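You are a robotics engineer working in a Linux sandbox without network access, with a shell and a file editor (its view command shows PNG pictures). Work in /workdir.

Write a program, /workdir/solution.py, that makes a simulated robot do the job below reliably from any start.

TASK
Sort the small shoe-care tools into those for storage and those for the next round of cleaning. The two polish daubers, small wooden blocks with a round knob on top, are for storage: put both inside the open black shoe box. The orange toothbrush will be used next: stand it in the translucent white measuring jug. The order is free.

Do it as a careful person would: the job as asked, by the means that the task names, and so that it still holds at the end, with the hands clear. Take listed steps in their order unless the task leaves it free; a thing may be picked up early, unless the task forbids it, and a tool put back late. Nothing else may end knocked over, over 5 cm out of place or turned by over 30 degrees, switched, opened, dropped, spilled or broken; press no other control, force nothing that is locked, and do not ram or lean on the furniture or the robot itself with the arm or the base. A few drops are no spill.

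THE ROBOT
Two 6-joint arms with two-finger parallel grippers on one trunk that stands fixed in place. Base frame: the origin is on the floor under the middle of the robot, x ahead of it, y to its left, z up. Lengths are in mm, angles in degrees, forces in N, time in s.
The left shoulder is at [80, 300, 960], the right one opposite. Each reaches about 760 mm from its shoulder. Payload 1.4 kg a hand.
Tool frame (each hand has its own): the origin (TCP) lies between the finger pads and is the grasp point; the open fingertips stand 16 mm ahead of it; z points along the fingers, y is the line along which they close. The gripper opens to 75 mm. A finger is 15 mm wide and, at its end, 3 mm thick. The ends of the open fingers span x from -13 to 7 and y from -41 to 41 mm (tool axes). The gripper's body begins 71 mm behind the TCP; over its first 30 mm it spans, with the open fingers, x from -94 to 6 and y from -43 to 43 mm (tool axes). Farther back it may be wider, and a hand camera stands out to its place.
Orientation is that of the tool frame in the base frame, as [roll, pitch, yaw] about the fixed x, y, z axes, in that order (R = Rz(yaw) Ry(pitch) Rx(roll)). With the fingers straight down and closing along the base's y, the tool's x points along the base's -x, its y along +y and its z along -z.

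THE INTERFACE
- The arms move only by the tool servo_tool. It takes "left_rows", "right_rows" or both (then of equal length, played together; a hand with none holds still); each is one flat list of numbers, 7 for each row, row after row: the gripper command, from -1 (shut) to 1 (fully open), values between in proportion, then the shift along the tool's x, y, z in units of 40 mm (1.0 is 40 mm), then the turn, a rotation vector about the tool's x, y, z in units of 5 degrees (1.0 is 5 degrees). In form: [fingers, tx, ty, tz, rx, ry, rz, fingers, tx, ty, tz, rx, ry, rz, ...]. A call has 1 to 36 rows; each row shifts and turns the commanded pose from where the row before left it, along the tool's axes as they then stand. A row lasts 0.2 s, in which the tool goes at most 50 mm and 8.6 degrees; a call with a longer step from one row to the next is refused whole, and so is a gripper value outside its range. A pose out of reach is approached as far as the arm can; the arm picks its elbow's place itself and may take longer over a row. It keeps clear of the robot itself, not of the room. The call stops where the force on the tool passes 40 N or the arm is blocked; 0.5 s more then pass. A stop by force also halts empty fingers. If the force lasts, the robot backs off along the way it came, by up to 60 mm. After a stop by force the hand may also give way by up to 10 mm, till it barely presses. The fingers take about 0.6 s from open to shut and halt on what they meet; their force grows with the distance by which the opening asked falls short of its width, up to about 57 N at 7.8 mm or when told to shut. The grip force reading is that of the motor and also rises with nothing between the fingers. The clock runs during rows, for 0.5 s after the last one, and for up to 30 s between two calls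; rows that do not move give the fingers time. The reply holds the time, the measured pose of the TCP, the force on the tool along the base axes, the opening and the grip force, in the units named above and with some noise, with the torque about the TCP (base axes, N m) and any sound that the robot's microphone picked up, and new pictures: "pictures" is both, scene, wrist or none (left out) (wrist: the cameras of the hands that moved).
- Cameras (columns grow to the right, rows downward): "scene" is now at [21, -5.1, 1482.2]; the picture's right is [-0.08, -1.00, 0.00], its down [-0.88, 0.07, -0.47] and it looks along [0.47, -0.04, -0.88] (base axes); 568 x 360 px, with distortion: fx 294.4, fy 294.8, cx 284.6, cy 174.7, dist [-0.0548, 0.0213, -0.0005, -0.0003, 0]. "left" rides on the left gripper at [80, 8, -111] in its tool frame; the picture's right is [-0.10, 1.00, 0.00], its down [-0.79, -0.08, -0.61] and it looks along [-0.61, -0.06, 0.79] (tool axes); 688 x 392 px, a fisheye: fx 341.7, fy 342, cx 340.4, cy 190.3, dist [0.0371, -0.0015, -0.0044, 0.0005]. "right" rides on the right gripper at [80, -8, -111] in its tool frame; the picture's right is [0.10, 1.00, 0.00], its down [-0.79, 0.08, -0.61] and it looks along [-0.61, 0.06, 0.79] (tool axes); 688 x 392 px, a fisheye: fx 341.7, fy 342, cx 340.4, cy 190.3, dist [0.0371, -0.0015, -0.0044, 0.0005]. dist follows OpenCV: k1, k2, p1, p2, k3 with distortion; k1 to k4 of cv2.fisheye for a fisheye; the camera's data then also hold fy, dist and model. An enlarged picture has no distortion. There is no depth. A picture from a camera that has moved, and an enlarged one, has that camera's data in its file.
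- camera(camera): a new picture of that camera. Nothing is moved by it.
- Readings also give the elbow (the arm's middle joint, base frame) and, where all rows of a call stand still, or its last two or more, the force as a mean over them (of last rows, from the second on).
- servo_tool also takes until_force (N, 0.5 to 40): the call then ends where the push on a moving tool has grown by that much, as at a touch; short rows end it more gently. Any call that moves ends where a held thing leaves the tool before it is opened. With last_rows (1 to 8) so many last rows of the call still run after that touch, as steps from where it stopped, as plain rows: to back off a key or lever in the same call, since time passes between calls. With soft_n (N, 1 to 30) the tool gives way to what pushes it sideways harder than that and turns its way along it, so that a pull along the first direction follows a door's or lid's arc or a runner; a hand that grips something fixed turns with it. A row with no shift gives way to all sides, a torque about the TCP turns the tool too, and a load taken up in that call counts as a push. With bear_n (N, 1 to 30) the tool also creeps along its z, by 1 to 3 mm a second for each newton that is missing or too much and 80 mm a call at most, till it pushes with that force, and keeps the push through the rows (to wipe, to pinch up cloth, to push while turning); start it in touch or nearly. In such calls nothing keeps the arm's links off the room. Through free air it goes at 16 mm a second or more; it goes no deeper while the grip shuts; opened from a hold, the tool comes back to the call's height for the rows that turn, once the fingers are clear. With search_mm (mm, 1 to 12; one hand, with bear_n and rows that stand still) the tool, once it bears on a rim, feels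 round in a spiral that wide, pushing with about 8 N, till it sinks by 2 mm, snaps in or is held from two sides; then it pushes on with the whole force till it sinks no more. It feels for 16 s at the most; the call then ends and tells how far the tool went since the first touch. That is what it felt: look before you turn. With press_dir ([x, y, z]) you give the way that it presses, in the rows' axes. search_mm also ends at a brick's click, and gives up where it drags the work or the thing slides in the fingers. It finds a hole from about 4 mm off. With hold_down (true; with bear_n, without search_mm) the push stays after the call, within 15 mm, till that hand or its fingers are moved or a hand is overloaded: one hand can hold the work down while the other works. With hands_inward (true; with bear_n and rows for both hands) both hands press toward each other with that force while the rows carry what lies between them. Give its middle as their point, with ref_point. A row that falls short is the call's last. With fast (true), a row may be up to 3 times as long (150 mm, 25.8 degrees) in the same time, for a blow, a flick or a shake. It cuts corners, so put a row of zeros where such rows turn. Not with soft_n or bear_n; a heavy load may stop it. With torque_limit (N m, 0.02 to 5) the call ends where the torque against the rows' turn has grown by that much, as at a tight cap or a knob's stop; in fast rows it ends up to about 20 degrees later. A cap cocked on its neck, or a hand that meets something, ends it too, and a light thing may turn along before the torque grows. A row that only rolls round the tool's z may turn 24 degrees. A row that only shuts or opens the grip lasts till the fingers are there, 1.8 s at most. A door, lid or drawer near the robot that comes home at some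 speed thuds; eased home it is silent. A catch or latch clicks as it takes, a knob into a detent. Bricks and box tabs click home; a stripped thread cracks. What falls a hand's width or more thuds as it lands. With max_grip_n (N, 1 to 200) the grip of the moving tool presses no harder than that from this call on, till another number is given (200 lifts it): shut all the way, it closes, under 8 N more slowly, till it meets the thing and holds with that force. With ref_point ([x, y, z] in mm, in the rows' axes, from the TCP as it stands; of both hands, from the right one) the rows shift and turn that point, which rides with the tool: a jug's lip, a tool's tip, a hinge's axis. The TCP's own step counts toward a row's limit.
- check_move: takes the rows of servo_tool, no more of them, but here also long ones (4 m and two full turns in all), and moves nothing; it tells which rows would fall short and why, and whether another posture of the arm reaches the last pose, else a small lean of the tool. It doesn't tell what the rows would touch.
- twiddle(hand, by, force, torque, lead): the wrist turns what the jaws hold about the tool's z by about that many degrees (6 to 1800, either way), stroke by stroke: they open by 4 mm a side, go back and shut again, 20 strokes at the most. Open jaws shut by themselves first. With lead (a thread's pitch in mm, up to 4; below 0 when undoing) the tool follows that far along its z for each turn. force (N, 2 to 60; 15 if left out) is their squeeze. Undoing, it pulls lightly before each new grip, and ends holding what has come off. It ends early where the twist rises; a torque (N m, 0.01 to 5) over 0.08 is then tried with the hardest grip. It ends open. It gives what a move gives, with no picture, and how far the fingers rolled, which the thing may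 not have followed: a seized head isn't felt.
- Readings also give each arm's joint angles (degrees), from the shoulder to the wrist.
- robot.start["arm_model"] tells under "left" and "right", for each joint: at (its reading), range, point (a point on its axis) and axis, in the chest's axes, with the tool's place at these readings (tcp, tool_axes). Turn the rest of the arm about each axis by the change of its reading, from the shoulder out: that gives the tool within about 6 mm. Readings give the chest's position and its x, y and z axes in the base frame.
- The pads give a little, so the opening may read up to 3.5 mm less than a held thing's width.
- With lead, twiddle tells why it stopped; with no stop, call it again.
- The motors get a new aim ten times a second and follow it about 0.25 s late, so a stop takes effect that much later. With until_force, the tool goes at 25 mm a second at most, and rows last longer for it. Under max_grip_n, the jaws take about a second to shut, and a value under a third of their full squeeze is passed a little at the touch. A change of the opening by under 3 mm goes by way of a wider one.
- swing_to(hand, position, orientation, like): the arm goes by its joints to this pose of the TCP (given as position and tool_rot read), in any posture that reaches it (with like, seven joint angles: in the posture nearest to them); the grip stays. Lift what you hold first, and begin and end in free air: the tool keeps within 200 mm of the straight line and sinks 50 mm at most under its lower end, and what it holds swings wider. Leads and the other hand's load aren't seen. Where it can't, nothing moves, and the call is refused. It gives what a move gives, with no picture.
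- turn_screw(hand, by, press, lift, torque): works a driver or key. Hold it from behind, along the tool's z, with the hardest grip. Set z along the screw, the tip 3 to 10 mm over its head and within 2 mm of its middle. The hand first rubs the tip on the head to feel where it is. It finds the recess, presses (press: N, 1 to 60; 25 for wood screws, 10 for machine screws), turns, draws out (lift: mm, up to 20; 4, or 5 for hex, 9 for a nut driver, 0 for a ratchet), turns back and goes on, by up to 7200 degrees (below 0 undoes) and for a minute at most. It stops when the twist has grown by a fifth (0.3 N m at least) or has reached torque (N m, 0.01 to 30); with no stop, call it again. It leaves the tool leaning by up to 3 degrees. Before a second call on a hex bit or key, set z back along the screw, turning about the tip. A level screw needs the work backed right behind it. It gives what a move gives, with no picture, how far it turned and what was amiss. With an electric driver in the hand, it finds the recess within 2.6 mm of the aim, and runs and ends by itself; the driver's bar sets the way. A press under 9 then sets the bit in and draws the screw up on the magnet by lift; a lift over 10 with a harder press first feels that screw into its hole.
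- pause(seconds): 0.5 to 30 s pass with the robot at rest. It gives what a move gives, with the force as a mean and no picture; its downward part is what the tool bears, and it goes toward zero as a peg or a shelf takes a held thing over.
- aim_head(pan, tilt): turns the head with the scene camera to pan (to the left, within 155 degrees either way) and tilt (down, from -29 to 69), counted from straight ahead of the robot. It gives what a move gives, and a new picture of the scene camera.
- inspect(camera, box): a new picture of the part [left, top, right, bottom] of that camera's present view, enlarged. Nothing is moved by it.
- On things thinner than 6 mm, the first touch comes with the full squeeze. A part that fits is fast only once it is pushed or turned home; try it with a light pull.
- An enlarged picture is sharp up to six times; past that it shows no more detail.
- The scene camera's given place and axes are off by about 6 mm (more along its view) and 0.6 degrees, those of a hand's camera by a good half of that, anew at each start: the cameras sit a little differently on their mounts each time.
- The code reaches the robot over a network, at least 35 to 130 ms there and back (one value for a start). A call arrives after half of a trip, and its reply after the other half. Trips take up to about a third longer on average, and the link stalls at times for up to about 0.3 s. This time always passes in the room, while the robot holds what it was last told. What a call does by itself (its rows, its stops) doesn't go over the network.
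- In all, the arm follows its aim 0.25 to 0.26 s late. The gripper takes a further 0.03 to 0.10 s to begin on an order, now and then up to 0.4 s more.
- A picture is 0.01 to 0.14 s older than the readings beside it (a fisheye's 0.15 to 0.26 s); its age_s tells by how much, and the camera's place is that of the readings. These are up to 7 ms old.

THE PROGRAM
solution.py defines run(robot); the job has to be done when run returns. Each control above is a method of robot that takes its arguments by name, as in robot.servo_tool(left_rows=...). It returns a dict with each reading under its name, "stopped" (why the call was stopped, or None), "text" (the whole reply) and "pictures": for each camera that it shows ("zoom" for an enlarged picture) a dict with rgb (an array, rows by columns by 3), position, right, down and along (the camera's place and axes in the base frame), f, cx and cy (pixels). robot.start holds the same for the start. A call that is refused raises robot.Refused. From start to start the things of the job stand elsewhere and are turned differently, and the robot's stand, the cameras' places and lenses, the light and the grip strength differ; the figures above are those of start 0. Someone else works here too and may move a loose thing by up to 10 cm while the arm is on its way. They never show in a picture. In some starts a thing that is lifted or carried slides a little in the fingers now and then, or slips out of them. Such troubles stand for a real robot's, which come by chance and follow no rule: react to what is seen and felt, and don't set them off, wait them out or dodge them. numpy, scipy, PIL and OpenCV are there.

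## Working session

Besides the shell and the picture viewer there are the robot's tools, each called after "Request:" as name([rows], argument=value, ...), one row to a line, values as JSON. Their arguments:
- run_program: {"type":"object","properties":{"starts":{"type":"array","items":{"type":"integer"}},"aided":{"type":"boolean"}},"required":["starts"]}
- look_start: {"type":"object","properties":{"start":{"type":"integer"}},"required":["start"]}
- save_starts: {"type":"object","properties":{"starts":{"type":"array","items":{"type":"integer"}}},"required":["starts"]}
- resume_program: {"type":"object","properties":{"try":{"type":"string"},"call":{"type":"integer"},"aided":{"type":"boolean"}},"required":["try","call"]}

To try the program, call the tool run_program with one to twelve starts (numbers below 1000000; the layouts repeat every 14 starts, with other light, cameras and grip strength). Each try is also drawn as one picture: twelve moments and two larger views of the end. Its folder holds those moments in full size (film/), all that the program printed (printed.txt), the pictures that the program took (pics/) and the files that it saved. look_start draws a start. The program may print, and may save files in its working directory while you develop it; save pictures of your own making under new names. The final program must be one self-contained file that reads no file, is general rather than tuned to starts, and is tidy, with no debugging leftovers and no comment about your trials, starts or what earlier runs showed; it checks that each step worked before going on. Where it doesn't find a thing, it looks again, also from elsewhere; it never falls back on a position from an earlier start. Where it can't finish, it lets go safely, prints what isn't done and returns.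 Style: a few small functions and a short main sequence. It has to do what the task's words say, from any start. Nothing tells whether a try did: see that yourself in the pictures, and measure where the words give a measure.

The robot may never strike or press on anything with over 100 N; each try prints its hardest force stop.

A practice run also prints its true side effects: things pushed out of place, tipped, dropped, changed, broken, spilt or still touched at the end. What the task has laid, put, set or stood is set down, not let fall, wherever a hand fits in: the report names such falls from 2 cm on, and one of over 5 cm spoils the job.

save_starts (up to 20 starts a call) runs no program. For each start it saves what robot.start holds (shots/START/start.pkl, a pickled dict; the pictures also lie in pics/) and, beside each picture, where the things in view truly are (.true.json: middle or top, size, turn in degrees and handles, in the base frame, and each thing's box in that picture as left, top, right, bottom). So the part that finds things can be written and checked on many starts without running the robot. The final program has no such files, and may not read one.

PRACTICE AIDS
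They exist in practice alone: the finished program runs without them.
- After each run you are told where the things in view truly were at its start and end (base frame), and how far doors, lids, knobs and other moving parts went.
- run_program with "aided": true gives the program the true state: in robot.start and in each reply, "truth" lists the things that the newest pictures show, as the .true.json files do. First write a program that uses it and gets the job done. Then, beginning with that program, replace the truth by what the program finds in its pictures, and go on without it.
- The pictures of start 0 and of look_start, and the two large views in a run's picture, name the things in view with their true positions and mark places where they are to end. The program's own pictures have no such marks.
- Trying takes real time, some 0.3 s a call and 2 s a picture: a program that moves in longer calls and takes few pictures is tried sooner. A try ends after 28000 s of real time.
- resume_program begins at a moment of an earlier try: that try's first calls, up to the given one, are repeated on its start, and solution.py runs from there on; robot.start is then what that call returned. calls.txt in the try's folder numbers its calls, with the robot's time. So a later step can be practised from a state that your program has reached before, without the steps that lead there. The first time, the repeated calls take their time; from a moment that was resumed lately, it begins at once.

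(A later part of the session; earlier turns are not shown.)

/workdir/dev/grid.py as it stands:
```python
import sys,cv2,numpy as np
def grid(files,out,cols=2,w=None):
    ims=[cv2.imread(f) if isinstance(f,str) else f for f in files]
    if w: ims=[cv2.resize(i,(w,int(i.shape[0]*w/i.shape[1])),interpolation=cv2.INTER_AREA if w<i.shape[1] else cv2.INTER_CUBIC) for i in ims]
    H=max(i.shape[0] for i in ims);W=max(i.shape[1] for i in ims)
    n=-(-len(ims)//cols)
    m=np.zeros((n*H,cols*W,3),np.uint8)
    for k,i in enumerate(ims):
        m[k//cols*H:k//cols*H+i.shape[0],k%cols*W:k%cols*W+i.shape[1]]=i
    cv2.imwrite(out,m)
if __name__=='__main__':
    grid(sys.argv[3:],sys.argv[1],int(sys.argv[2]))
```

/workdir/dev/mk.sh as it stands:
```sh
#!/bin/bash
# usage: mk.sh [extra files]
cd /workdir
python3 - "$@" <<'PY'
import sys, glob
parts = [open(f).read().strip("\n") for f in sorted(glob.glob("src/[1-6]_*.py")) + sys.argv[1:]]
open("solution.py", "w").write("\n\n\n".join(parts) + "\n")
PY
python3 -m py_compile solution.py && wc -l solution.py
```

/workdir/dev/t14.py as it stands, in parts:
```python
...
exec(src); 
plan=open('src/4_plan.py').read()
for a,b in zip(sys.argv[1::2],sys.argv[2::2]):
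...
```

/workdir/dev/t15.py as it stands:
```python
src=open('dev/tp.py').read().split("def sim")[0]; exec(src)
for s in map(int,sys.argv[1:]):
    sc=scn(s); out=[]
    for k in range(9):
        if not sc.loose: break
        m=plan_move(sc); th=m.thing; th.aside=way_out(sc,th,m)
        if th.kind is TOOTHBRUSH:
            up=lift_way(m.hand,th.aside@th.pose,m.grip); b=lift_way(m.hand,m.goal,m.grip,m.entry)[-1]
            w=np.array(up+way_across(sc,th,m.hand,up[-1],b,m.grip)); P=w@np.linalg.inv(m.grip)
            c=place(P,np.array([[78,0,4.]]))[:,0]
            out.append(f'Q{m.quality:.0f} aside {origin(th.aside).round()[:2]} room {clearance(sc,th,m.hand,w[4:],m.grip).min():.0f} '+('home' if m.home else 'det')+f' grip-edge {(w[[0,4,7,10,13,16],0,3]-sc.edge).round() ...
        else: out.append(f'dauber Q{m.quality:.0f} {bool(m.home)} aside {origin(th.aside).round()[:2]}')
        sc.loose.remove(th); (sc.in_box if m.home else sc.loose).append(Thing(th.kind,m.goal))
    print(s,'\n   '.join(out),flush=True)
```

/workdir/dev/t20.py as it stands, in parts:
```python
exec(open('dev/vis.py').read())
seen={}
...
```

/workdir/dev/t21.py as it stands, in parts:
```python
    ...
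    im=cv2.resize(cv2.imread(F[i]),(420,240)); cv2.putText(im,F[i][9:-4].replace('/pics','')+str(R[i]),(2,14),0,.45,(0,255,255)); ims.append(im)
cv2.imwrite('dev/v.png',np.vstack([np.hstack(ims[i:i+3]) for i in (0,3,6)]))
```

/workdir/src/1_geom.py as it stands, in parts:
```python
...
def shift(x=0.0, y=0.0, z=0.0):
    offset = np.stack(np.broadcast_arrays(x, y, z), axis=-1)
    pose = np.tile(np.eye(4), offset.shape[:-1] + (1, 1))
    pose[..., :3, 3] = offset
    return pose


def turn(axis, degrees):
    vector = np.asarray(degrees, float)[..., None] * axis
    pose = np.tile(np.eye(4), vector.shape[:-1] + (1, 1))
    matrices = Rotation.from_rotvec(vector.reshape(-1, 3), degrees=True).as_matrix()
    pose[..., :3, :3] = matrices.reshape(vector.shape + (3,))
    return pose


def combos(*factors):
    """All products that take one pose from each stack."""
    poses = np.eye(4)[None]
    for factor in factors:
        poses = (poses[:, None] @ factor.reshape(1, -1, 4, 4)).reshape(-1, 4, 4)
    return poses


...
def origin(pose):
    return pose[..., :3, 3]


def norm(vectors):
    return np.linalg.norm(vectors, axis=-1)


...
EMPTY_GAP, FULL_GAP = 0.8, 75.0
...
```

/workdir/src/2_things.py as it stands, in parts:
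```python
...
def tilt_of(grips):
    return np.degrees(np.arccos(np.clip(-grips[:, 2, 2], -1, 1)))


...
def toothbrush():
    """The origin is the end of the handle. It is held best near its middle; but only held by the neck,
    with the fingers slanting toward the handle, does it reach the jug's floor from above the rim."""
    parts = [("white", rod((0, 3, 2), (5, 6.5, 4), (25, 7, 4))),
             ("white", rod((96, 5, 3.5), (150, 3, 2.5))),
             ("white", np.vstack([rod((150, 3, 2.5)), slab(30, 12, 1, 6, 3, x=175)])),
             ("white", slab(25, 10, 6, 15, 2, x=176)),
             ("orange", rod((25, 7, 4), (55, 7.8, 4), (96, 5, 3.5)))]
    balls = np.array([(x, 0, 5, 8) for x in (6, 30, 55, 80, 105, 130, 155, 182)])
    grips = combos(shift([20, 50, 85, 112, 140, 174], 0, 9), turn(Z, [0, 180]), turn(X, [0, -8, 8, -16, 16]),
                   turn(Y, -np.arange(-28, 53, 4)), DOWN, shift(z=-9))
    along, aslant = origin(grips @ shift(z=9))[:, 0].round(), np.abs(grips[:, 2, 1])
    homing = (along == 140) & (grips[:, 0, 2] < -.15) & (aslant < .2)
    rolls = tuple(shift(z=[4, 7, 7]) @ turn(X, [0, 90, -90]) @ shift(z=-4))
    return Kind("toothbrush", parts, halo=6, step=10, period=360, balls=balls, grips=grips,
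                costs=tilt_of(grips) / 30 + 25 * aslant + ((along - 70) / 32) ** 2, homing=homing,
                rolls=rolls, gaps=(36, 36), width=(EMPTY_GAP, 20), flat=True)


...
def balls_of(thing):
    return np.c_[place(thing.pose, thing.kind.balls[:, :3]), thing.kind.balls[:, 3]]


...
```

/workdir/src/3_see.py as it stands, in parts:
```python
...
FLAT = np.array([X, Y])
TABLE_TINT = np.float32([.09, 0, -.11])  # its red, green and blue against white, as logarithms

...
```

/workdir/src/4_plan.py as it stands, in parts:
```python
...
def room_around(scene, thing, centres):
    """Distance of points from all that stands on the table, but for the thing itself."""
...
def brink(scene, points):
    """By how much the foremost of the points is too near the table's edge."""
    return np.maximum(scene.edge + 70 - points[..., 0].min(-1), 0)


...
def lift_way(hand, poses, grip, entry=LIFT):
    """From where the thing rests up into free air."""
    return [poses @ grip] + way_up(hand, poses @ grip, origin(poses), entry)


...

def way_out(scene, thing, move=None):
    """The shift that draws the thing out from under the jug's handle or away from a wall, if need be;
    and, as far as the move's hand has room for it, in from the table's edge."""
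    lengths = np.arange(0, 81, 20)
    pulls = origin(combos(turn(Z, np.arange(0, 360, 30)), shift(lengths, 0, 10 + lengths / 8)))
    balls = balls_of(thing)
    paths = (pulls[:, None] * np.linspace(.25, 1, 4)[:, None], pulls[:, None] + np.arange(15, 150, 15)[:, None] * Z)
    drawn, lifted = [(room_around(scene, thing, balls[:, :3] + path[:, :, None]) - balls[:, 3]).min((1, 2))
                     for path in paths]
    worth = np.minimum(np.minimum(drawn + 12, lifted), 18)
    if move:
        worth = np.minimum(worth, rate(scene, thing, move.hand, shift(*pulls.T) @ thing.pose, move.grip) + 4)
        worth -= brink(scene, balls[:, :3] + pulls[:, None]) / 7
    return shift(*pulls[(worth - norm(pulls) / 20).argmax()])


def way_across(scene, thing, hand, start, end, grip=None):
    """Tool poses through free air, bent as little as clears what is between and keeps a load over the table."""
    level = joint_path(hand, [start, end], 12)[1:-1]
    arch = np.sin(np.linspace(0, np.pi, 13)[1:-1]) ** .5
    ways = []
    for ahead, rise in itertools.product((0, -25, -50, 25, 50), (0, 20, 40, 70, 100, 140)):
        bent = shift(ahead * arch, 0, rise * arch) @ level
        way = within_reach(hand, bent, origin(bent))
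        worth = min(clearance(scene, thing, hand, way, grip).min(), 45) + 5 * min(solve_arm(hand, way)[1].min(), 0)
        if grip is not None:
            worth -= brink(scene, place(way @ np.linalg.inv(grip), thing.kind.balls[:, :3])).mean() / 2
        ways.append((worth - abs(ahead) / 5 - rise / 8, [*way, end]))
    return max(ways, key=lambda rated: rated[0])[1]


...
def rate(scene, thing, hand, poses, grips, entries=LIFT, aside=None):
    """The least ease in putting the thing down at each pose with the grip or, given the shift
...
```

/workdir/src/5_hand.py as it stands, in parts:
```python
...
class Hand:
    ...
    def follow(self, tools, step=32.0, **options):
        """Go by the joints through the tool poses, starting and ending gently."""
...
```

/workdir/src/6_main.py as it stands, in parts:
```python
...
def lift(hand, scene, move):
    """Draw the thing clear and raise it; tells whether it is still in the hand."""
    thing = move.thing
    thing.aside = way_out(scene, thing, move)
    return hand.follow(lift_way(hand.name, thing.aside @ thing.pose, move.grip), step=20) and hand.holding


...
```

Request:
save_starts(starts=[1060,1061,1062,1063,1064,1065,1066,1067,1068,1069,1070,1071,1072,1073,1074,1075,1076,1077,1078,1079])

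```text
shots/1060: start.pkl, pics/000_scene.true.json, pics/000_right.true.json, pics/000_left.true.json
shots/1061: start.pkl, pics/000_scene.true.json, pics/000_right.true.json, pics/000_left.true.json
shots/1062: start.pkl, pics/000_scene.true.json, pics/000_right.true.json, pics/000_left.true.json
shots/1063: start.pkl, pics/000_scene.true.json, pics/000_right.true.json, pics/000_left.true.json
shots/1064: start.pkl, pics/000_scene.true.json, pics/000_right.true.json, pics/000_left.true.json
shots/1065: start.pkl, pics/000_scene.true.json, pics/000_right.true.json, pics/000_left.true.json
shots/1066: start.pkl, pics/000_scene.true.json, pics/000_right.true.json, pics/000_left.true.json
shots/1067: start.pkl, pics/000_scene.true.json, pics/000_right.true.json, pics/000_left.true.json
shots/1068: start.pkl, pics/000_scene.true.json, pics/000_right.true.json, pics/000_left.true.json
shots/1069: start.pkl, pics/000_scene.true.json, pics/000_right.true.json, pics/000_left.true.json
shots/1070: start.pkl, pics/000_scene.true.json, pics/000_right.true.json, pics/000_left.true.json
shots/1071: start.pkl, pics/000_scene.true.json, pics/000_right.true.json, pics/000_left.true.json
shots/1072: start.pkl, pics/000_scene.true.json, pics/000_right.true.json, pics/000_left.true.json
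shots/1073: start.pkl, pics/000_scene.true.json, pics/000_right.true.json, pics/000_left.true.json
shots/1074: start.pkl, pics/000_scene.true.json, pics/000_right.true.json, pics/000_left.true.json
shots/1075: start.pkl, pics/000_scene.true.json, pics/000_right.true.json, pics/000_left.true.json
shots/1076: start.pkl, pics/000_scene.true.json, pics/000_right.true.json, pics/000_left.true.json
shots/1077: start.pkl, pics/000_scene.true.json, pics/000_right.true.json, pics/000_left.true.json
shots/1078: start.pkl, pics/000_scene.true.json, pics/000_right.true.json, pics/000_left.true.json
shots/1079: start.pkl, pics/000_scene.true.json, pics/000_right.true.json, pics/000_left.true.json
```

Request:
save_starts(starts=[1080,1081,1082,1083,1084,1085,1086,1087,1088,1089,1090,1091,1092,1093,1094,1095,1096,1097,1098,1099])

```text
shots/1080: start.pkl, pics/000_scene.true.json, pics/000_right.true.json, pics/000_left.true.json
shots/1081: start.pkl, pics/000_scene.true.json, pics/000_right.true.json, pics/000_left.true.json
shots/1082: start.pkl, pics/000_scene.true.json, pics/000_right.true.json, pics/000_left.true.json
shots/1083: start.pkl, pics/000_scene.true.json, pics/000_right.true.json, pics/000_left.true.json
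shots/1084: start.pkl, pics/000_scene.true.json, pics/000_right.true.json, pics/000_left.true.json
shots/1085: start.pkl, pics/000_scene.true.json, pics/000_right.true.json, pics/000_left.true.json
shots/1086: start.pkl, pics/000_scene.true.json, pics/000_right.true.json, pics/000_left.true.json
shots/1087: start.pkl, pics/000_scene.true.json, pics/000_right.true.json, pics/000_left.true.json
shots/1088: start.pkl, pics/000_scene.true.json, pics/000_right.true.json, pics/000_left.true.json
shots/1089: start.pkl, pics/000_scene.true.json, pics/000_right.true.json, pics/000_left.true.json
shots/1090: start.pkl, pics/000_scene.true.json, pics/000_right.true.json, pics/000_left.true.json
shots/1091: start.pkl, pics/000_scene.true.json, pics/000_right.true.json, pics/000_left.true.json
shots/1092: start.pkl, pics/000_scene.true.json, pics/000_right.true.json, pics/000_left.true.json
shots/1093: start.pkl, pics/000_scene.true.json, pics/000_right.true.json, pics/000_left.true.json
shots/1094: start.pkl, pics/000_scene.true.json, pics/000_right.true.json, pics/000_left.true.json
shots/1095: start.pkl, pics/000_scene.true.json, pics/000_right.true.json, pics/000_left.true.json
shots/1096: start.pkl, pics/000_scene.true.json, pics/000_right.true.json, pics/000_left.true.json
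shots/1097: start.pkl, pics/000_scene.true.json, pics/000_right.true.json, pics/000_left.true.json
shots/1098: start.pkl, pics/000_scene.true.json, pics/000_right.true.json, pics/000_left.true.json
shots/1099: start.pkl, pics/000_scene.true.json, pics/000_right.true.json, pics/000_left.true.json
```

Request:
save_starts(starts=[1100,1101,1102,1103,1104,1105,1106,1107,1108,1109,1110,1111,1112,1113,1114,1115,1116,1117,1118,1119])

```text
shots/1100: start.pkl, pics/000_scene.true.json, pics/000_right.true.json, pics/000_left.true.json
shots/1101: start.pkl, pics/000_scene.true.json, pics/000_right.true.json, pics/000_left.true.json
shots/1102: start.pkl, pics/000_scene.true.json, pics/000_right.true.json, pics/000_left.true.json
shots/1103: start.pkl, pics/000_scene.true.json, pics/000_right.true.json, pics/000_left.true.json
shots/1104: start.pkl, pics/000_scene.true.json, pics/000_right.true.json, pics/000_left.true.json
shots/1105: start.pkl, pics/000_scene.true.json, pics/000_right.true.json, pics/000_left.true.json
shots/1106: start.pkl, pics/000_scene.true.json, pics/000_right.true.json, pics/000_left.true.json
shots/1107: start.pkl, pics/000_scene.true.json, pics/000_right.true.json, pics/000_left.true.json
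shots/1108: start.pkl, pics/000_scene.true.json, pics/000_right.true.json, pics/000_left.true.json
shots/1109: start.pkl, pics/000_scene.true.json, pics/000_right.true.json, pics/000_left.true.json
shots/1110: start.pkl, pics/000_scene.true.json, pics/000_right.true.json, pics/000_left.true.json
shots/1111: start.pkl, pics/000_scene.true.json, pics/000_right.true.json, pics/000_left.true.json
shots/1112: start.pkl, pics/000_scene.true.json, pics/000_right.true.json, pics/000_left.true.json
shots/1113: start.pkl, pics/000_scene.true.json, pics/000_right.true.json, pics/000_left.true.json
shots/1114: start.pkl, pics/000_scene.true.json, pics/000_right.true.json, pics/000_left.true.json
shots/1115: start.pkl, pics/000_scene.true.json, pics/000_right.true.json, pics/000_left.true.json
shots/1116: start.pkl, pics/000_scene.true.json, pics/000_right.true.json, pics/000_left.true.json
shots/1117: start.pkl, pics/000_scene.true.json, pics/000_right.true.json, pics/000_left.true.json
shots/1118: start.pkl, pics/000_scene.true.json, pics/000_right.true.json, pics/000_left.true.json
shots/1119: start.pkl, pics/000_scene.true.json, pics/000_right.true.json, pics/000_left.true.json
```

```bash
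cd /workdir && cat > dev/t22.py <<'E'
exec(open('dev/vis.py').read())
S=list(range(1000,1120)); A={}
for cam in ('scene','left','right'):
    rows=[]
    for s in S:
        im=cv2.imread(f'shots/{s}/pics/000_{cam}.png')[...,::-1].astype(np.float32); L=np.log(im+5)
        m=L.reshape(-1,3).mean(0); g=im.mean(-1)
        noise=np.median(np.abs(g-cv2.medianBlur(g,3)))
        rows.append([m[1],m[0]-m[1],m[1]-m[2],(im.max(-1)>252).mean(),np.log(np.abs(g-cv2.GaussianBlur(g,(0,0),1)).mean()),np.log(L[...,1].std())])
    R=np.array(rows)
    for k in range(14):
        i=[j for j,s in enumerate(S) if s%14==k]; R[i]-=np.median(R[i],0)
    A[cam]=R; np.set_printoptions(precision=2,suppress=True)
    print(cam,'sd',R.std(0))
    for c,n in enumerate(('bright','R-G','G-B','clip','detail','contrast')):
        o=np.argsort(R[:,c]); print('  ',n,[(S[i],round(R[i,c],2)) for i in (*o[:2],*o[-2:])])
z=np.max([np.abs(R/R.std(0)).max(1) for R in A.values()],0); o=np.argsort(-z)[:12]; print([(S[i],round(z[i],1)) for i in o])
ims=[]
for i in o[:8]:
    im=np.hstack([cv2.resize(cv2.imread(f'shots/{S[i]}/pics/000_{c}.png'),(213,140)) for c in ('scene','left','right')]); cv2.putText(im,str(S[i]),(2,14),0,.5,(0,255,255)); ims.append(im)
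cv2.imwrite('dev/v.png',np.vstack([np.hstack(ims[i:i+2]) for i in (0,2,4,6)]))
E
python3 dev/t22.py | sed 's/np.float32//g; s/np.float64//g'
```

```text
scene sd [0.11 0.04 0.03 0.03 0.15 0.03]
   bright [(1076, (-0.38)), (1050, (-0.28)), (1107, (0.24)), (1077, (0.24))]
   R-G [(1077, (-0.12)), (1054, (-0.12)), (1044, (0.11)), (1058, (0.18))]
   G-B [(1012, (-0.09)), (1005, (-0.07)), (1058, (0.08)), (1018, (0.08))]
   clip [(1076, (-0.03)), (1020, (-0.03)), (1095, (0.1)), (1116, (0.14))]
   detail [(1076, (-0.42)), (1056, (-0.4)), (1115, (0.35)), (1045, (0.36))]
   contrast [(1000, (-0.08)), (1056, (-0.08)), (1077, (0.05)), (1060, (0.07))]
left sd [0.09 0.03 0.03 0.02 0.2  0.02]
   bright [(1076, (-0.24)), (1060, (-0.17)), (1010, (0.26)), (1088, (0.29))]
   R-G [(1082, (-0.11)), (1077, (-0.08)), (1002, (0.06)), (1119, (0.06))]
   G-B [(1017, (-0.07)), (1082, (-0.06)), (1119, (0.06)), (1030, (0.07))]
   clip [(1018, (-0.0)), (1060, (-0.0)), (1010, (0.05)), (1088, (0.16))]
   detail [(1058, (-0.6)), (1030, (-0.41)), (1034, (0.38)), (1006, (0.39))]
   contrast [(1010, (-0.07)), (1088, (-0.07)), (1080, (0.04)), (1049, (0.04))]
right sd [0.1  0.03 0.03 0.01 0.18 0.02]
   bright [(1117, (-0.32)), (1084, (-0.29)), (1072, (0.23)), (1044, (0.27))]
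   R-G [(1021, (-0.18)), (1118, (-0.06)), (1084, (0.08)), (1104, (0.09))]
   G-B [(1061, (-0.11)), (1021, (-0.1)), (1104, (0.07)), (1030, (0.08))]
   clip [(1028, (-0.0)), (1084, (-0.0)), (1042, (0.04)), (1044, (0.07))]
   detail [(1001, (-0.52)), (1038, (-0.52)), (1034, (0.37)), (1005, (0.39))]
   contrast [(1021, (-0.05)), (1044, (-0.04)), (1113, (0.05)), (1009, (0.07))]
[(1044, (8.1)), (1088, (8.1)), (1021, (5.3)), (1116, (4.6)), (1042, (4.4)), (1058, (4.1)), (1010, (3.9)), (1030, (3.9)), (1082, (3.6)), (1061, (3.5)), (1009, (3.5)), (1076, (3.4))]
```

View /workdir/dev/v.png

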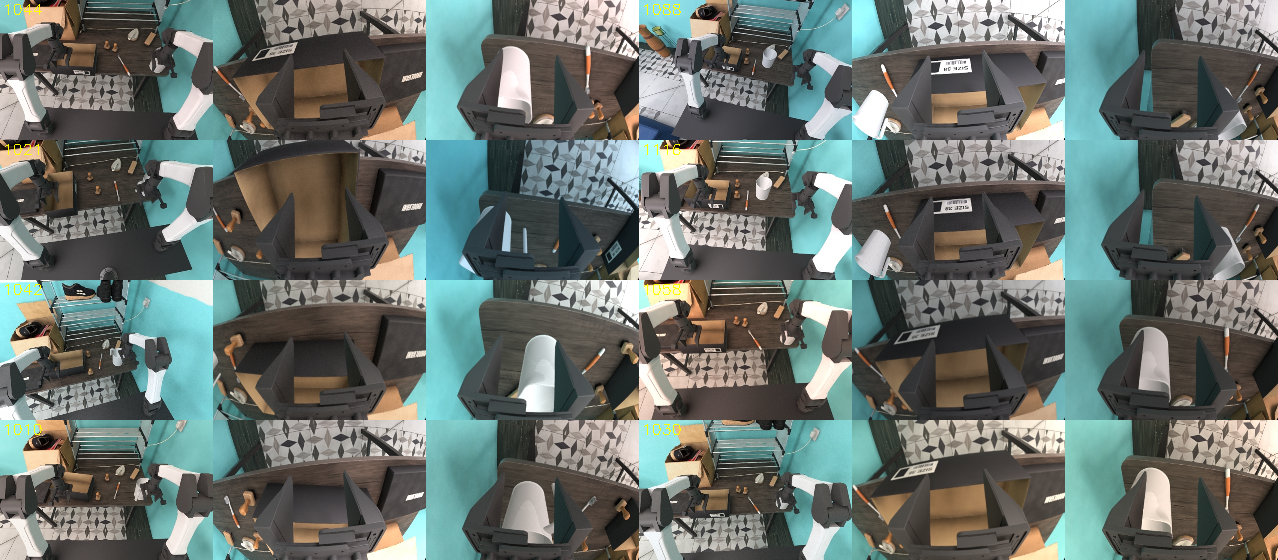

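```bash
cd /workdir && awk '/ M /{n++} n>=3' runs/025_start182/trace.txt | cut -c1-150 | grep -v "^survey" | head -120
```

```text
 M r too -> [475, 71] Q19 tilt 8 aslant 0.0
   r 14   t 123.2 at [507, -107, 938] gap 35.9 F [-12, -5, -4] want [507, -106, 931] sp 16 
   r 7   t 125.1 at [508, -106, 825] gap 35.9 F [4, 1, 1] want [507, -106, 822] sp 28 
  sight [8, -47, -21] 0.83
   r 7   t 129.9 at [512, -153, 788] gap 35.9 F [8, 3, 0] want [515, -153, 794] sp 42 
   r 2   t 130.9 at [512, -153, 786] gap 35.9 F [2, 2, -1] want [514, -153, 792] sp 42 
   r 2   t 131.8 at [512, -153, 787] gap 35.9 F [3, 1, -2] want [514, -153, 792] sp 42 
   r 2   t 132.8 at [515, -153, 793] gap 35.9 F [3, 1, -1] want [514, -153, 792] sp 43 
  sight [17, -38, -2] 0.67
  take False gap 35.9
   r 1   t 137.1 at [514, -152, 793] gap 51.0 F [-3, -1, -1] 
   r 2   t 138.1 at [514, -152, 793] gap 51.0 F [-2, -1, -1] 
   r 10   t 140.6 at [516, -154, 940] gap 51.0 F [6, 2, 0] want [514, -152, 938] sp 22 
   r 12   t 143.6 at [366, -381, 1123] gap 51.0 F [2, 1, 3] want [370, -380, 1120] sp 80 
 M r too -> [591, -171] Q10 tilt 22 aslant -0.28
   r 13   t 155.1 at [546, -155, 934] gap 35.9 F [-4, -2, -1] want [545, -157, 927] sp 21 
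   r 7   t 157.0 at [548, -157, 823] gap 35.9 F [4, 2, 0] want [545, -157, 818] sp 54 
   r 2   t 157.9 at [546, -158, 817] gap 35.9 F [3, 2, 0] want [546, -157, 819] sp 54 
  sight [-3, -4, -4] 0.94
   r 3   t 161.5 at [544, -160, 808] gap 35.9 F [3, 2, 2] want [545, -162, 807] sp 59 
   r 5   t 163.0 at [558, -169, 774] gap 35.9 F [-7, -2, 1] want [562, -167, 777] sp 49 
   r 2   t 164.0 at [560, -167, 774] gap 35.9 F [-5, -1, 1] want [561, -167, 776] sp 50 
   r 2   t 164.9 at [562, -166, 776] gap 35.9 F [-4, -1, 1] want [562, -167, 776] sp 50 
   r 20 bear  t 169.5 at [564, -166, 772] gap 35.9 F [-5, -2, 6] 
   r 1   t 170.4 at [564, -164, 769] gap 15.9 F [-5, -2, 6] 
   r 2   t 171.4 at [564, -164, 769] gap 15.9 F [-6, -1, 5] 
   r 20 bear  t 175.9 at [564, -164, 768] gap 15.9 F [-7, -2, 6] 
   r 1   t 176.9 at [571, -161, 770] gap 0.0 F [-3, -1, 5] 
   r 2   t 177.8 at [571, -161, 770] gap 0.0 F [-4, 0, 5] 
  take False gap 0.0
   r 1   t 178.8 at [574, -166, 772] gap 35.9 F [-3, 0, 6] 
   r 2   t 179.7 at [574, -166, 772] gap 35.9 F [-4, -1, 7] 
   r 10   t 182.3 at [570, -168, 887] gap 35.9 F [-2, -1, -3] want [574, -166, 917] sp 15 
   r 16   t 186.1 at [369, -383, 1123] gap 35.9 F [4, -1, 4] want [370, -380, 1120] sp 80 
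 M r too -> [562, -80] Q10 tilt 20 aslant -0.28
   r 11   t 197.0 at [474, -191, 932] gap 35.9 F [-6, -4, -1] want [473, -191, 928] sp 71 
   r 7   t 198.9 at [476, -190, 822] gap 35.9 F [-1, 1, 3] want [473, -191, 819] sp 110 
   r 2   t 199.9 at [474, -191, 820] gap 35.9 F [0, -1, 2] want [474, -191, 820] sp 109 
  sight [-5, -3, -4] 1.12
   r 3   t 203.4 at [469, -194, 806] gap 35.9 F [0, 0, 1] want [471, -195, 808] sp 116 
   r 5   t 205.0 at [481, -204, 776] gap 35.9 F [-7, -2, 2] want [485, -203, 778] sp 111 
   r 2   t 205.9 at [484, -203, 776] gap 35.9 F [0, 0, 0] want [484, -203, 777] sp 112 
   r 20 bear  t 210.5 at [487, -202, 771] gap 35.9 F [-3, -1, 7] 
   r 1   t 211.6 at [489, -202, 768] gap 15.9 F [-2, 0, 4] 
   r 2   t 212.6 at [489, -202, 768] gap 15.9 F [-3, 1, 6] 
   r 20 bear  t 217.1 at [489, -202, 768] gap 15.9 F [-4, 0, 7] 
   r 1   t 218.1 at [489, -202, 768] gap 13.2 F [-4, 0, 6] 
   r 2   t 219.0 at [489, -202, 768] gap 13.2 F [-3, -1, 6] 
   r 13   t 222.2 at [550, -167, 905] gap 12.7 F [0, 0, -2] want [552, -163, 933] sp 17 
  lift True aside [69, 40, 20]
  take True gap 12.7
   r 20   t 226.8 at [525, -52, 917] gap 12.7 F [9, 5, 2] want [524, -51, 912] sp 12 
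   r 2   t 227.8 at [525, -50, 915] gap 12.7 F [10, 5, 2] want [524, -51, 914] sp 12 
  bring True gap 12.7
   r 10   t 230.3 at [527, -48, 798] gap 12.7 F [0, 0, 2] want [524, -51, 785] sp 12 
   r 3   t 231.5 at [524, -49, 788] gap 12.7 F [0, 0, 2] want [524, -50, 789] sp 12 
   r 20 bear  t 236.0 at [525, -47, 770] gap 12.7 F [-4, -1, 6] 
  lower True dz 3 gap 12.7
   r 1   t 237.0 at [530, -43, 773] gap 35.6 F [-2, -2, 6] 
   r 2   t 237.9 at [530, -43, 773] gap 35.6 F [-2, -2, 6] 
   r 13   t 241.1 at [524, -47, 886] gap 35.6 F [0, -1, -3] want [530, -43, 918] sp 12 
   r 25   t 246.6 at [371, -381, 1127] gap 35.6 F [0, 2, -3] want [370, -380, 1120] sp 80 
 M r too -> jug Q22 tilt 24 aslant 0.0
   r 26   t 259.1 at [443, 24, 931] gap 35.6 F [4, 7, 2] want [441, 24, 926] sp 17 
   r 7   t 261.1 at [441, 25, 821] gap 35.6 F [1, 1, 2] want [441, 24, 817] sp 33 
  sight [-1, 6, 0] 0.88
   r 3   t 264.6 at [442, 26, 807] gap 35.6 F [-2, -3, 1] want [443, 28, 810] sp 30 
   r 5   t 266.1 at [458, 19, 784] gap 35.6 F [-1, 1, 1] want [457, 15, 781] sp 35 
   r 2   t 267.1 at [458, 15, 779] gap 35.6 F [2, 4, 0] want [457, 16, 782] sp 34 
   r 20 bear  t 271.6 at [458, 16, 768] gap 35.9 F [-4, -4, 6] 
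   r 1   t 272.6 at [455, 14, 768] gap 16.2 F [-2, 0, 6] 
   r 2   t 273.5 at [455, 14, 768] gap 15.9 F [-2, 2, 5] 
   r 20 bear  t 278.1 at [455, 14, 768] gap 15.9 F [-4, -1, 6] 
   r 1   t 279.0 at [456, 14, 768] gap 8.1 F [-6, -4, 6] 
   r 2   t 280.0 at [456, 14, 768] gap 8.1 F [-6, -4, 7] 
   r 13  STOP 4 (right hand): the force on the tool passed its limit at 40 N (the reading t 281.3 at [488, 2, 770] gap 8.1 F [1, 3, 0] want [525, -25,
  lift False aside [69, -40, 20]
  take False gap 8.1
   r 20 bear  t 285.9 at [489, 2, 768] gap 8.1 F [-4, -4, 6] 
   r 1   t 286.8 at [496, 10, 769] gap 36.2 F [-2, -2, 6] 
   r 2   t 287.8 at [496, 10, 769] gap 36.2 F [-2, -2, 5] 
   r 10   t 290.3 at [494, 5, 880] gap 36.2 F [-1, -2, -2] want [496, 10, 914] sp 14 
   r 26   t 296.1 at [368, -382, 1122] gap 36.2 F [2, 0, 4] want [370, -380, 1120] sp 80 
 M r too -> jug Q20 tilt 24 aslant 0.0
   r 26   t 308.2 at [478, 10, 932] gap 36.2 F [6, 7, 3] want [475, 11, 926] sp 17 
   r 7   t 310.2 at [476, 11, 823] gap 36.2 F [1, 2, 2] want [475, 11, 817] sp 22 
   r 2   t 311.1 at [474, 10, 816] gap 36.2 F [0, 0, 0] want [475, 11, 819] sp 21 
  sight [0, 6, 4] 0.99
   r 2   t 314.6 at [476, 14, 813] gap 36.2 F [-6, -6, 0] want [477, 14, 814] sp 18 
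   r 5   t 316.1 at [492, 4, 789] gap 36.2 F [0, 0, 1] want [491, 1, 785] sp 22 
   r 2   t 317.1 at [489, 0, 780] gap 36.2 F [0, 1, 0] want [491, 2, 786] sp 21 
   r 2   t 318.0 at [489, 0, 781] gap 36.2 F [-5, -4, 0] want [491, 1, 784] sp 23 
   r 2   t 319.0 at [492, 3, 784] gap 36.2 F [7, 10, -2] want [491, 1, 784] sp 23 
   r 20 bear  t 323.6 at [494, 4, 768] gap 36.2 F [-6, -6, 6] 
   r 1   t 324.5 at [488, -2, 767] gap 16.5 F [-7, -6, 6] 
   r 2   t 325.5 at [488, -2, 767] gap 16.5 F [-7, -6, 6] 
   r 20 bear  t 330.0 at [489, -1, 767] gap 15.9 F [-7, -5, 7] 
   r 1   t 331.0 at [492, 1, 768] gap 8.1 F [0, 2, 6] 
   r 2   t 331.9 at [492, 1, 768] gap 8.1 F [-1, 2, 6] 
   r 12  STOP 4 (right hand): the force on the tool passed its limit at 40 N (the reading t 333.2 at [521, -14, 769] gap 8.1 F [4, 4, 0] want [541, -3
  lift False aside [52, -30, 18]
  take False gap 8.1
   r 20 bear  t 337.8 at [521, -14, 767] gap 8.1 F [-6, -5, 5] 
   r 1   t 338.7 at [528, -8, 769] gap 35.9 F [-3, -3, 5] 
   r 2   t 339.7 at [528, -8, 769] gap 35.9 F [-3, -1, 5] 
   r 10   t 342.2 at [524, -12, 878] gap 36.2 F [1, 1, -2] want [528, -8, 914] sp 13 
   r 26   t 348.1 at [366, -383, 1123] gap 36.2 F [3, 0, 4] want [370, -380, 1120] sp 80 
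 M r too -> jug Q15 tilt 14 aslant -0.14
   r 25   t 360.7 at [513, -21, 936] gap 36.2 F [-7, -8, -2] want [509, -20, 930] sp 14 
   r 7   t 362.7 at [510, -19, 825] gap 36.2 F [0, -1, 3] want [509, -20, 821] sp 46 
   r 2   t 363.6 at [508, -21, 819] gap 36.2 F [2, 2, 1] want [509, -20, 822] sp 45 
  sight [0, 6, 2] 0.99
   r 2   t 367.4 at [512, -17, 813] gap 36.2 F [-4, -5, 0] want [511, -14, 815] sp 41 
   r 5   t 369.0 at [520, -14, 784] gap 36.2 F [-9, -7, 1] want [523, -16, 783] sp 38 
   r 2   t 369.9 at [524, -14, 785] gap 36.2 F [1, 2, 1] want [522, -16, 783] sp 38 
   r 20 bear  t 374.5 at [526, -13, 770] gap 36.2 F [0, 3, 7] 
   r 1   t 375.4 at [524, -15, 769] gap 16.2 F [0, 1, 6] 
   r 2   t 376.4 at [524, -15, 769] gap 16.2 F [-1, 1, 5] 
   r 20 bear  t 380.9 at [524, -15, 769] gap 16.2 F [-2, -1, 6] 
   r 1   t 382.0 at [526, -14, 768] gap 8.1 F [-5, -2, 5] 
```

```bash
cd /workdir && for s in 174 177 185 175; do echo == $s; grep -E "^ M|sight|take|STOP|lift|^survey|lower" runs/025_start$s/trace.txt | cut -c1-135 | awk '/ M .* too/{p=1} p' | head -34; done; python3 dev/grips.py 9 | grep "'too'"
```

```text
== 174
 M r too -> [401, 80] Q16 tilt 24 aslant 0.0
  sight [3, 8, 1] 0.97
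  lift True aside [0, 0, 10]
  take True gap 9.0
  lower True dz 0 gap 9.0
survey sho[564, 222]/88:0.83 mea[573, -211]/32:0.78 too[447, -3]/-59:0.93 dau[647, 23]/18:0.87 inbox dau[564, 247]/69:0.76 injug 0 edge
 M r too -> [439, -127] Q21 tilt 18 aslant 0.14
  sight [1, 3, 4] 0.99
   r 11  STOP 11 (right hand): the held thing left the tool; the commanded pose is now th t 162.8 at [489, -36, 904] gap 0.0 F [3, 1, 1
  lift False aside [35, -20, 15]
  take False gap 0.0
survey sho[564, 222]/88:0.83 mea[573, -211]/32:0.78 too[481, -30]/-66:0.92 dau[647, 23]/18:0.88 inbox dau[564, 247]/-16:0.77 injug 0 ed
 M r too -> [455, -129] Q18 tilt 8 aslant 0.14
  sight [0, 3, -1] 0.96
  lift False aside [17, -10, 12]
  take False gap 0.0
survey sho[567, 223]/88:0.83 mea[575, -211]/32:0.78 too[509, -69]/-81:0.93 dau[647, 23]/18:0.88 inbox dau[564, 247]/-20:0.77 injug 0 ed
 M r too -> [550, -100] Q18 tilt 20 aslant 0.0
  sight [0, 2, -4] 1.02
  lift True aside [10, 17, 12]
  take True gap 13.4
  lower True dz -3 gap 13.3
survey sho[567, 225]/89:0.81 mea[573, -208]/32:0.78 too[475, -39]/141:0.93 dau[647, 24]/18:0.90 inbox dau[564, 249]/135:0.70 injug 0 ed
 M r too -> jug Q22 tilt 24 aslant 0.0
  sight [-1, 0, 4] 1.02
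  lift True aside [52, -30, 18]
  take True gap 8.7
  lower True dz 4 gap 8.4
survey sho[565, 224]/88:0.82 mea[572, -208]/32:0.77 dau[646, 24]/18:0.88 inbox dau[565, 250]/13:0.72 injug 1 edge 390.0 offset [14, -5,
 M r dau -> [535, -20] Q9 tilt 51 aslant 0.0
  sight [0, -3, 6] 0.82
  lift True aside [0, 0, 10]
  take True gap 24.4
  lower True dz 4 gap 24.4
== 177
 M r too -> jug Q20 tilt 24 aslant 0.0
  sight [-42, 19, 37] 0.53
  take False gap 36.0
survey sho[531, 311]/105:0.86 mea[526, -308]/-81:0.94 too[442, 24]/-63:0.92 inbox dau[515, 338]/-40:0.75 dau[557, 272]/38:0.72 injug 0 
 M r too -> jug Q22 tilt 20 aslant 0.0
  sight [-1, 2, -6] 1.01
  lift True aside [52, -30, 18]
  take True gap 8.4
  lower True dz 3 gap 8.4
survey sho[530, 311]/103:0.85 mea[526, -306]/-83:0.92 inbox dau[514, 340]/135:0.73 dau[557, 271]/118:0.70 injug 1 edge 406.0 offset [8,
== 185
 M r too -> [511, -111] Q13 tilt 36 aslant 0.0
  sight [3, 20, 7] 0.80
  sight [-6, -2, 1] 1.07
   r 9  STOP 9 (right hand): the held thing left the tool; the commanded pose is now the t 148.8 at [561, -6, 893] gap 0.0 F [-2, -1, -
  lift False aside [0, 0, 10]
  take False gap 0.0
survey sho[566, 279]/-1:0.85 mea[485, -240]/125:0.96 too[591, -22]/0:0.95 inbox dau[512, 284]/-10:0.78 dau[639, 302]/55:0.77 injug 0 ed
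 M r too -> [551, -151] Q19 tilt 24 aslant 0.0
  sight [1, 18, 9] 0.89
  sight [-2, 1, -2] 1.13
  lift True aside [0, 0, 10]
  take True gap 13.4
  lower True dz 6 gap 13.4
survey sho[566, 291]/-1:0.86 mea[482, -228]/124:0.96 too[487, -73]/132:0.95 inbox dau[509, 295]/48:0.78 dau[640, 314]/31:0.78 injug 0 e
 M r too -> jug Q22 tilt 24 aslant 0.0
  sight [-8, 6, -6] 1.01
  lift True aside [40, 0, 15]
  take True gap 9.0
  lower True dz 17 gap 9.0
survey sho[562, 295]/-1:0.85 mea[477, -224]/125:0.94 inbox dau[505, 300]/18:0.77 dau[636, 317]/4:0.75 injug 1 edge 390.0 offset [-11, 1
== 175
 M r too -> jug Q19 tilt 20 aslant 0.0
  sight [7, 3, 0] 1.00
  lift True aside [10, -17, 12]
  take True gap 8.1
  lower True dz 7 gap 8.1
survey sho[615, 248]/90:0.90 mea[584, -378]/-25:0.95 dau[689, 49]/99:0.86 inbox dau[630, 150]/45:0.75 injug 1 edge 494.0 offset [3, 7, 
 M r dau -> [619, 20] Q7 tilt 66 aslant 0.0
  sight [-11, 7, 18] 0.51
  sight [-3, 2, 1] 0.72
  lift True aside [-10, -17, 12]
  take True gap 23.7
  lower True dz 21 gap 23.7
survey sho[606, 253]/91:0.89 mea[576, -372]/-24:0.94 dau[633, 23]/62:0.94 inbox dau[624, 155]/18:0.78 injug 1 edge 486.0 offset [-5, 12
 M l dau -> box Q19 tilt 51 aslant 0.0
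  sight [3, -6, -10] 0.87
  lift True aside [0, 0, 10]
  take True gap 24.1
  lower True dz -3 gap 24.1
survey sho[609, 249]/89:0.89 mea[577, -375]/-23:0.94 inbox dau[615, 321]/34:0.79 dau[627, 151]/45:0.78 injug 1 edge 502.0 offset [-3, 8
('too', 'l', 'tab', 'thick', '') n, empty, lost [8, 0, 1]
('too', 'l', 'tab', 'thick', 'asl') n, empty, lost [1, 0, 0]
('too', 'l', 'tab', 'thin', '') n, empty, lost [1, 0, 1]
('too', 'l', 'tab', 'thin', 'asl') n, empty, lost [1, 1, 0]
('too', 'r', 'jug', 'thick', '') n, empty, lost [35, 0, 2]
('too', 'r', 'jug', 'thick', 'asl') n, empty, lost [4, 0, 0]
('too', 'r', 'jug', 'thin', '') n, empty, lost [30, 1, 0]
('too', 'r', 'jug', 'thin', 'asl') n, empty, lost [6, 0, 1]
('too', 'r', 'tab', 'thick', '') n, empty, lost [20, 0, 1]
('too', 'r', 'tab', 'thick', 'asl') n, empty, lost [7, 0, 1]
('too', 'r', 'tab', 'thin', '') n, empty, lost [4, 1, 0]
('too', 'r', 'tab', 'thin', 'asl') n, empty, lost [1, 0, 0]
```

```bash
cd /workdir && python3 - <<'E'
def sub(p,a,b):
    s=open(p).read(); assert s.count(a)==1,(p,a,s.count(a)); open(p,'w').write(s.replace(a,b))
p='src/4_plan.py'; s=open(p).read()
old=s[s.index('def way_out'):s.index('def way_across')]
sub(p,old,'''def way_out(scene, thing, move=None):
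    """The shift that takes the thing just off the table and, if need be, out from under the jug's handle
    or away from a wall; and, as far as the move's hand has room for it, in from the table's edge."""
    pulls = origin(combos(shift(z=[12, 26]), turn(Z, np.arange(0, 360, 30)), shift(np.arange(0, 81, 20))))[:, None]
    balls = balls_of(thing)
    paths = (pulls * (np.linspace(0, 1, 5)[:, None] * (X + Y) + Z), pulls + np.arange(15, 150, 15)[:, None] * Z)
    drawn, lifted = [(room_around(scene, thing, balls[:, :3] + path[:, :, None]) - balls[:, 3]).min((1, 2))
                     for path in paths]
    worth = np.minimum(np.minimum(drawn + 12, lifted), 18)
    if move:
        worth = np.minimum(worth, rate(scene, thing, move.hand, shift(*pulls[:, 0].T) @ thing.pose, move.grip) + 4)
        worth -= brink(scene, balls[:, :3] + pulls) / 7
    return shift(*pulls[(worth - norm(pulls[:, 0, :2]) / 20 + pulls[:, 0, 2] / 5).argmax(), 0])


''')
sub('src/6_main.py','''    """Draw the thing clear and raise it; tells whether it is still in the hand."""
    thing = move.thing
    thing.aside = way_out(scene, thing, move)
    return hand.follow(lift_way(hand.name, thing.aside @ thing.pose, move.grip), step=20) and hand.holding
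''','''    """Take the thing off the table, draw it clear and raise it; tells whether it is still in the hand."""
    thing = move.thing
    thing.aside = way_out(scene, thing, move)
    way = lift_way(hand.name, thing.aside @ thing.pose, move.grip)
    if norm(origin(thing.aside)[:2]) > 1:
        way.insert(0, shift(z=thing.aside[2, 3]) @ hand.tool)
    return hand.follow(way, step=20) and hand.holding
''')
sub('src/2_things.py','''    rolls = tuple(''','''    leaning = tilt_of(grips) / 30 + np.where(along > 100, 180 * aslant ** 2, 25 * aslant)
    rolls = tuple(''')
sub('src/2_things.py','''                costs=tilt_of(grips) / 30 + 25 * aslant + ((along - 70) / 32) ** 2, homing=homing,
                rolls=rolls, gaps=(36, 36), width=(EMPTY_GAP, 20), flat=True)''','''                costs=leaning + ((along - 70) / 32) ** 2, homing=homing, rolls=rolls,
                gaps=(36, 36), width=(EMPTY_GAP, 20), flat=True)''')
E
awk 'length>120' src/*; sed -i 's/origin(th.aside).round()\[:2\]/origin(th.aside).round()/g' dev/t15.py
(python3 dev/t15.py 0 1 2 3 4 5 6) > /tmp/a.txt 2>&1 & cd /workdir; python3 dev/t15.py 7 8 9 10 11 12 13 > /tmp/b.txt 2>&1; wait; cat /tmp/a.txt /tmp/b.txt | cut -c1-48 | tr -s ' ' | tr '\n' ';' | sed 's/;\([0-9]\)/\n\1/g; s/ grip[-a-z]*//g; s/aside//g'
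```

```text
0 dauber Q27 True  [40. 0. 26.]; dauber Q18 True  [ 0. 0. 26.]; Q17  [ 35. -20. 26.] room 53 det; Q22  [ 69. -40. 26.] room 56 home
1 dauber Q25 True  [ 0. 0. 26.]; dauber Q27 True  [60. 0. 26.]; Q15  [80. 0. 26.] room 43 home
2 dauber Q14 True  [ 0. 0. 26.]; dauber Q25 True  [20. 0. 26.]; Q15  [20. 0. 26.] room 55 home
3 dauber Q24 True  [ 0. 0. 26.]; dauber Q24 True  [ 0. 0. 26.]; Q15  [ 0. 0. 26.] room 65 det; Q21  [ 40. -69. 26.] room 52 home
4 dauber Q20 True  [ 0. 0. 26.]; dauber Q27 True  [60. 0. 26.]; Q22  [80. 0. 26.] room 46 home
5 dauber Q26 True  [ 0. 0. 26.]; dauber Q10 True  [ 0. 0. 26.]; Q8  [20. 0. 26.] room 50 det ; Q20  [ 69. -40. 26.] room 55 det; Q21  [20. 0. 26.] room 44 home
6 dauber Q26 True  [20. 0. 26.]; Q15  [ 0. 0. 26.] room 50 det; Q22  [ 69. -40. 26.] room 68 home; dauber Q14 False  [ 0. 0. 26.]; dauber Q23 True  [ 0. 0. 26.]
7 dauber Q24 True  [ 0. 0. 26.]; Q19  [40. 0. 26.] room 44 home; dauber Q4 False  [-17. -10. 26.]; dauber Q20 True  [ 0. 0. 26.]
8 dauber Q15 True  [ 0. 0. 26.]; dauber Q24 True  [ 0. 0. 26.]; Q22  [ 40. -69. 26.] room 55 det; Q22  [20. 0. 26.] room 68 home
9 dauber Q19 True  [ 0. 0. 26.]; dauber Q26 True  [ 0. 0. 26.]; Q20  [ 0. 0. 26.] room 43 home
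10 dauber Q24 True  [ 0. 0. 26.]; Q21  [52. 30. 26.] room 46 det; Q22  [20. 0. 26.] room 58 home; dauber Q13 True  [ 0. 0. 26.]
11 dauber Q19 True  [ 0. 0. 26.]; dauber Q25 True  [ 0. 0. 26.]; Q15  [ 0. 0. 26.] room 48 home
12 dauber Q21 True  [ 0. 0. 26.]; dauber Q16 True  [ 0. 0. 26.]; Q15  [ 0. 0. 26.] room 44 home
13 dauber Q25 True  [ 0. 0. 26.]; dauber Q27 True  [ 0. 0. 26.]; Q15  [40. 0. 26.] room 45 home;
```

```bash
cd /workdir && sed -i '/^_wrap("grasp", _g)/d' dev/trace.py && dev/mk.sh dev/trace.py
```

```text
1226 solution.py
```

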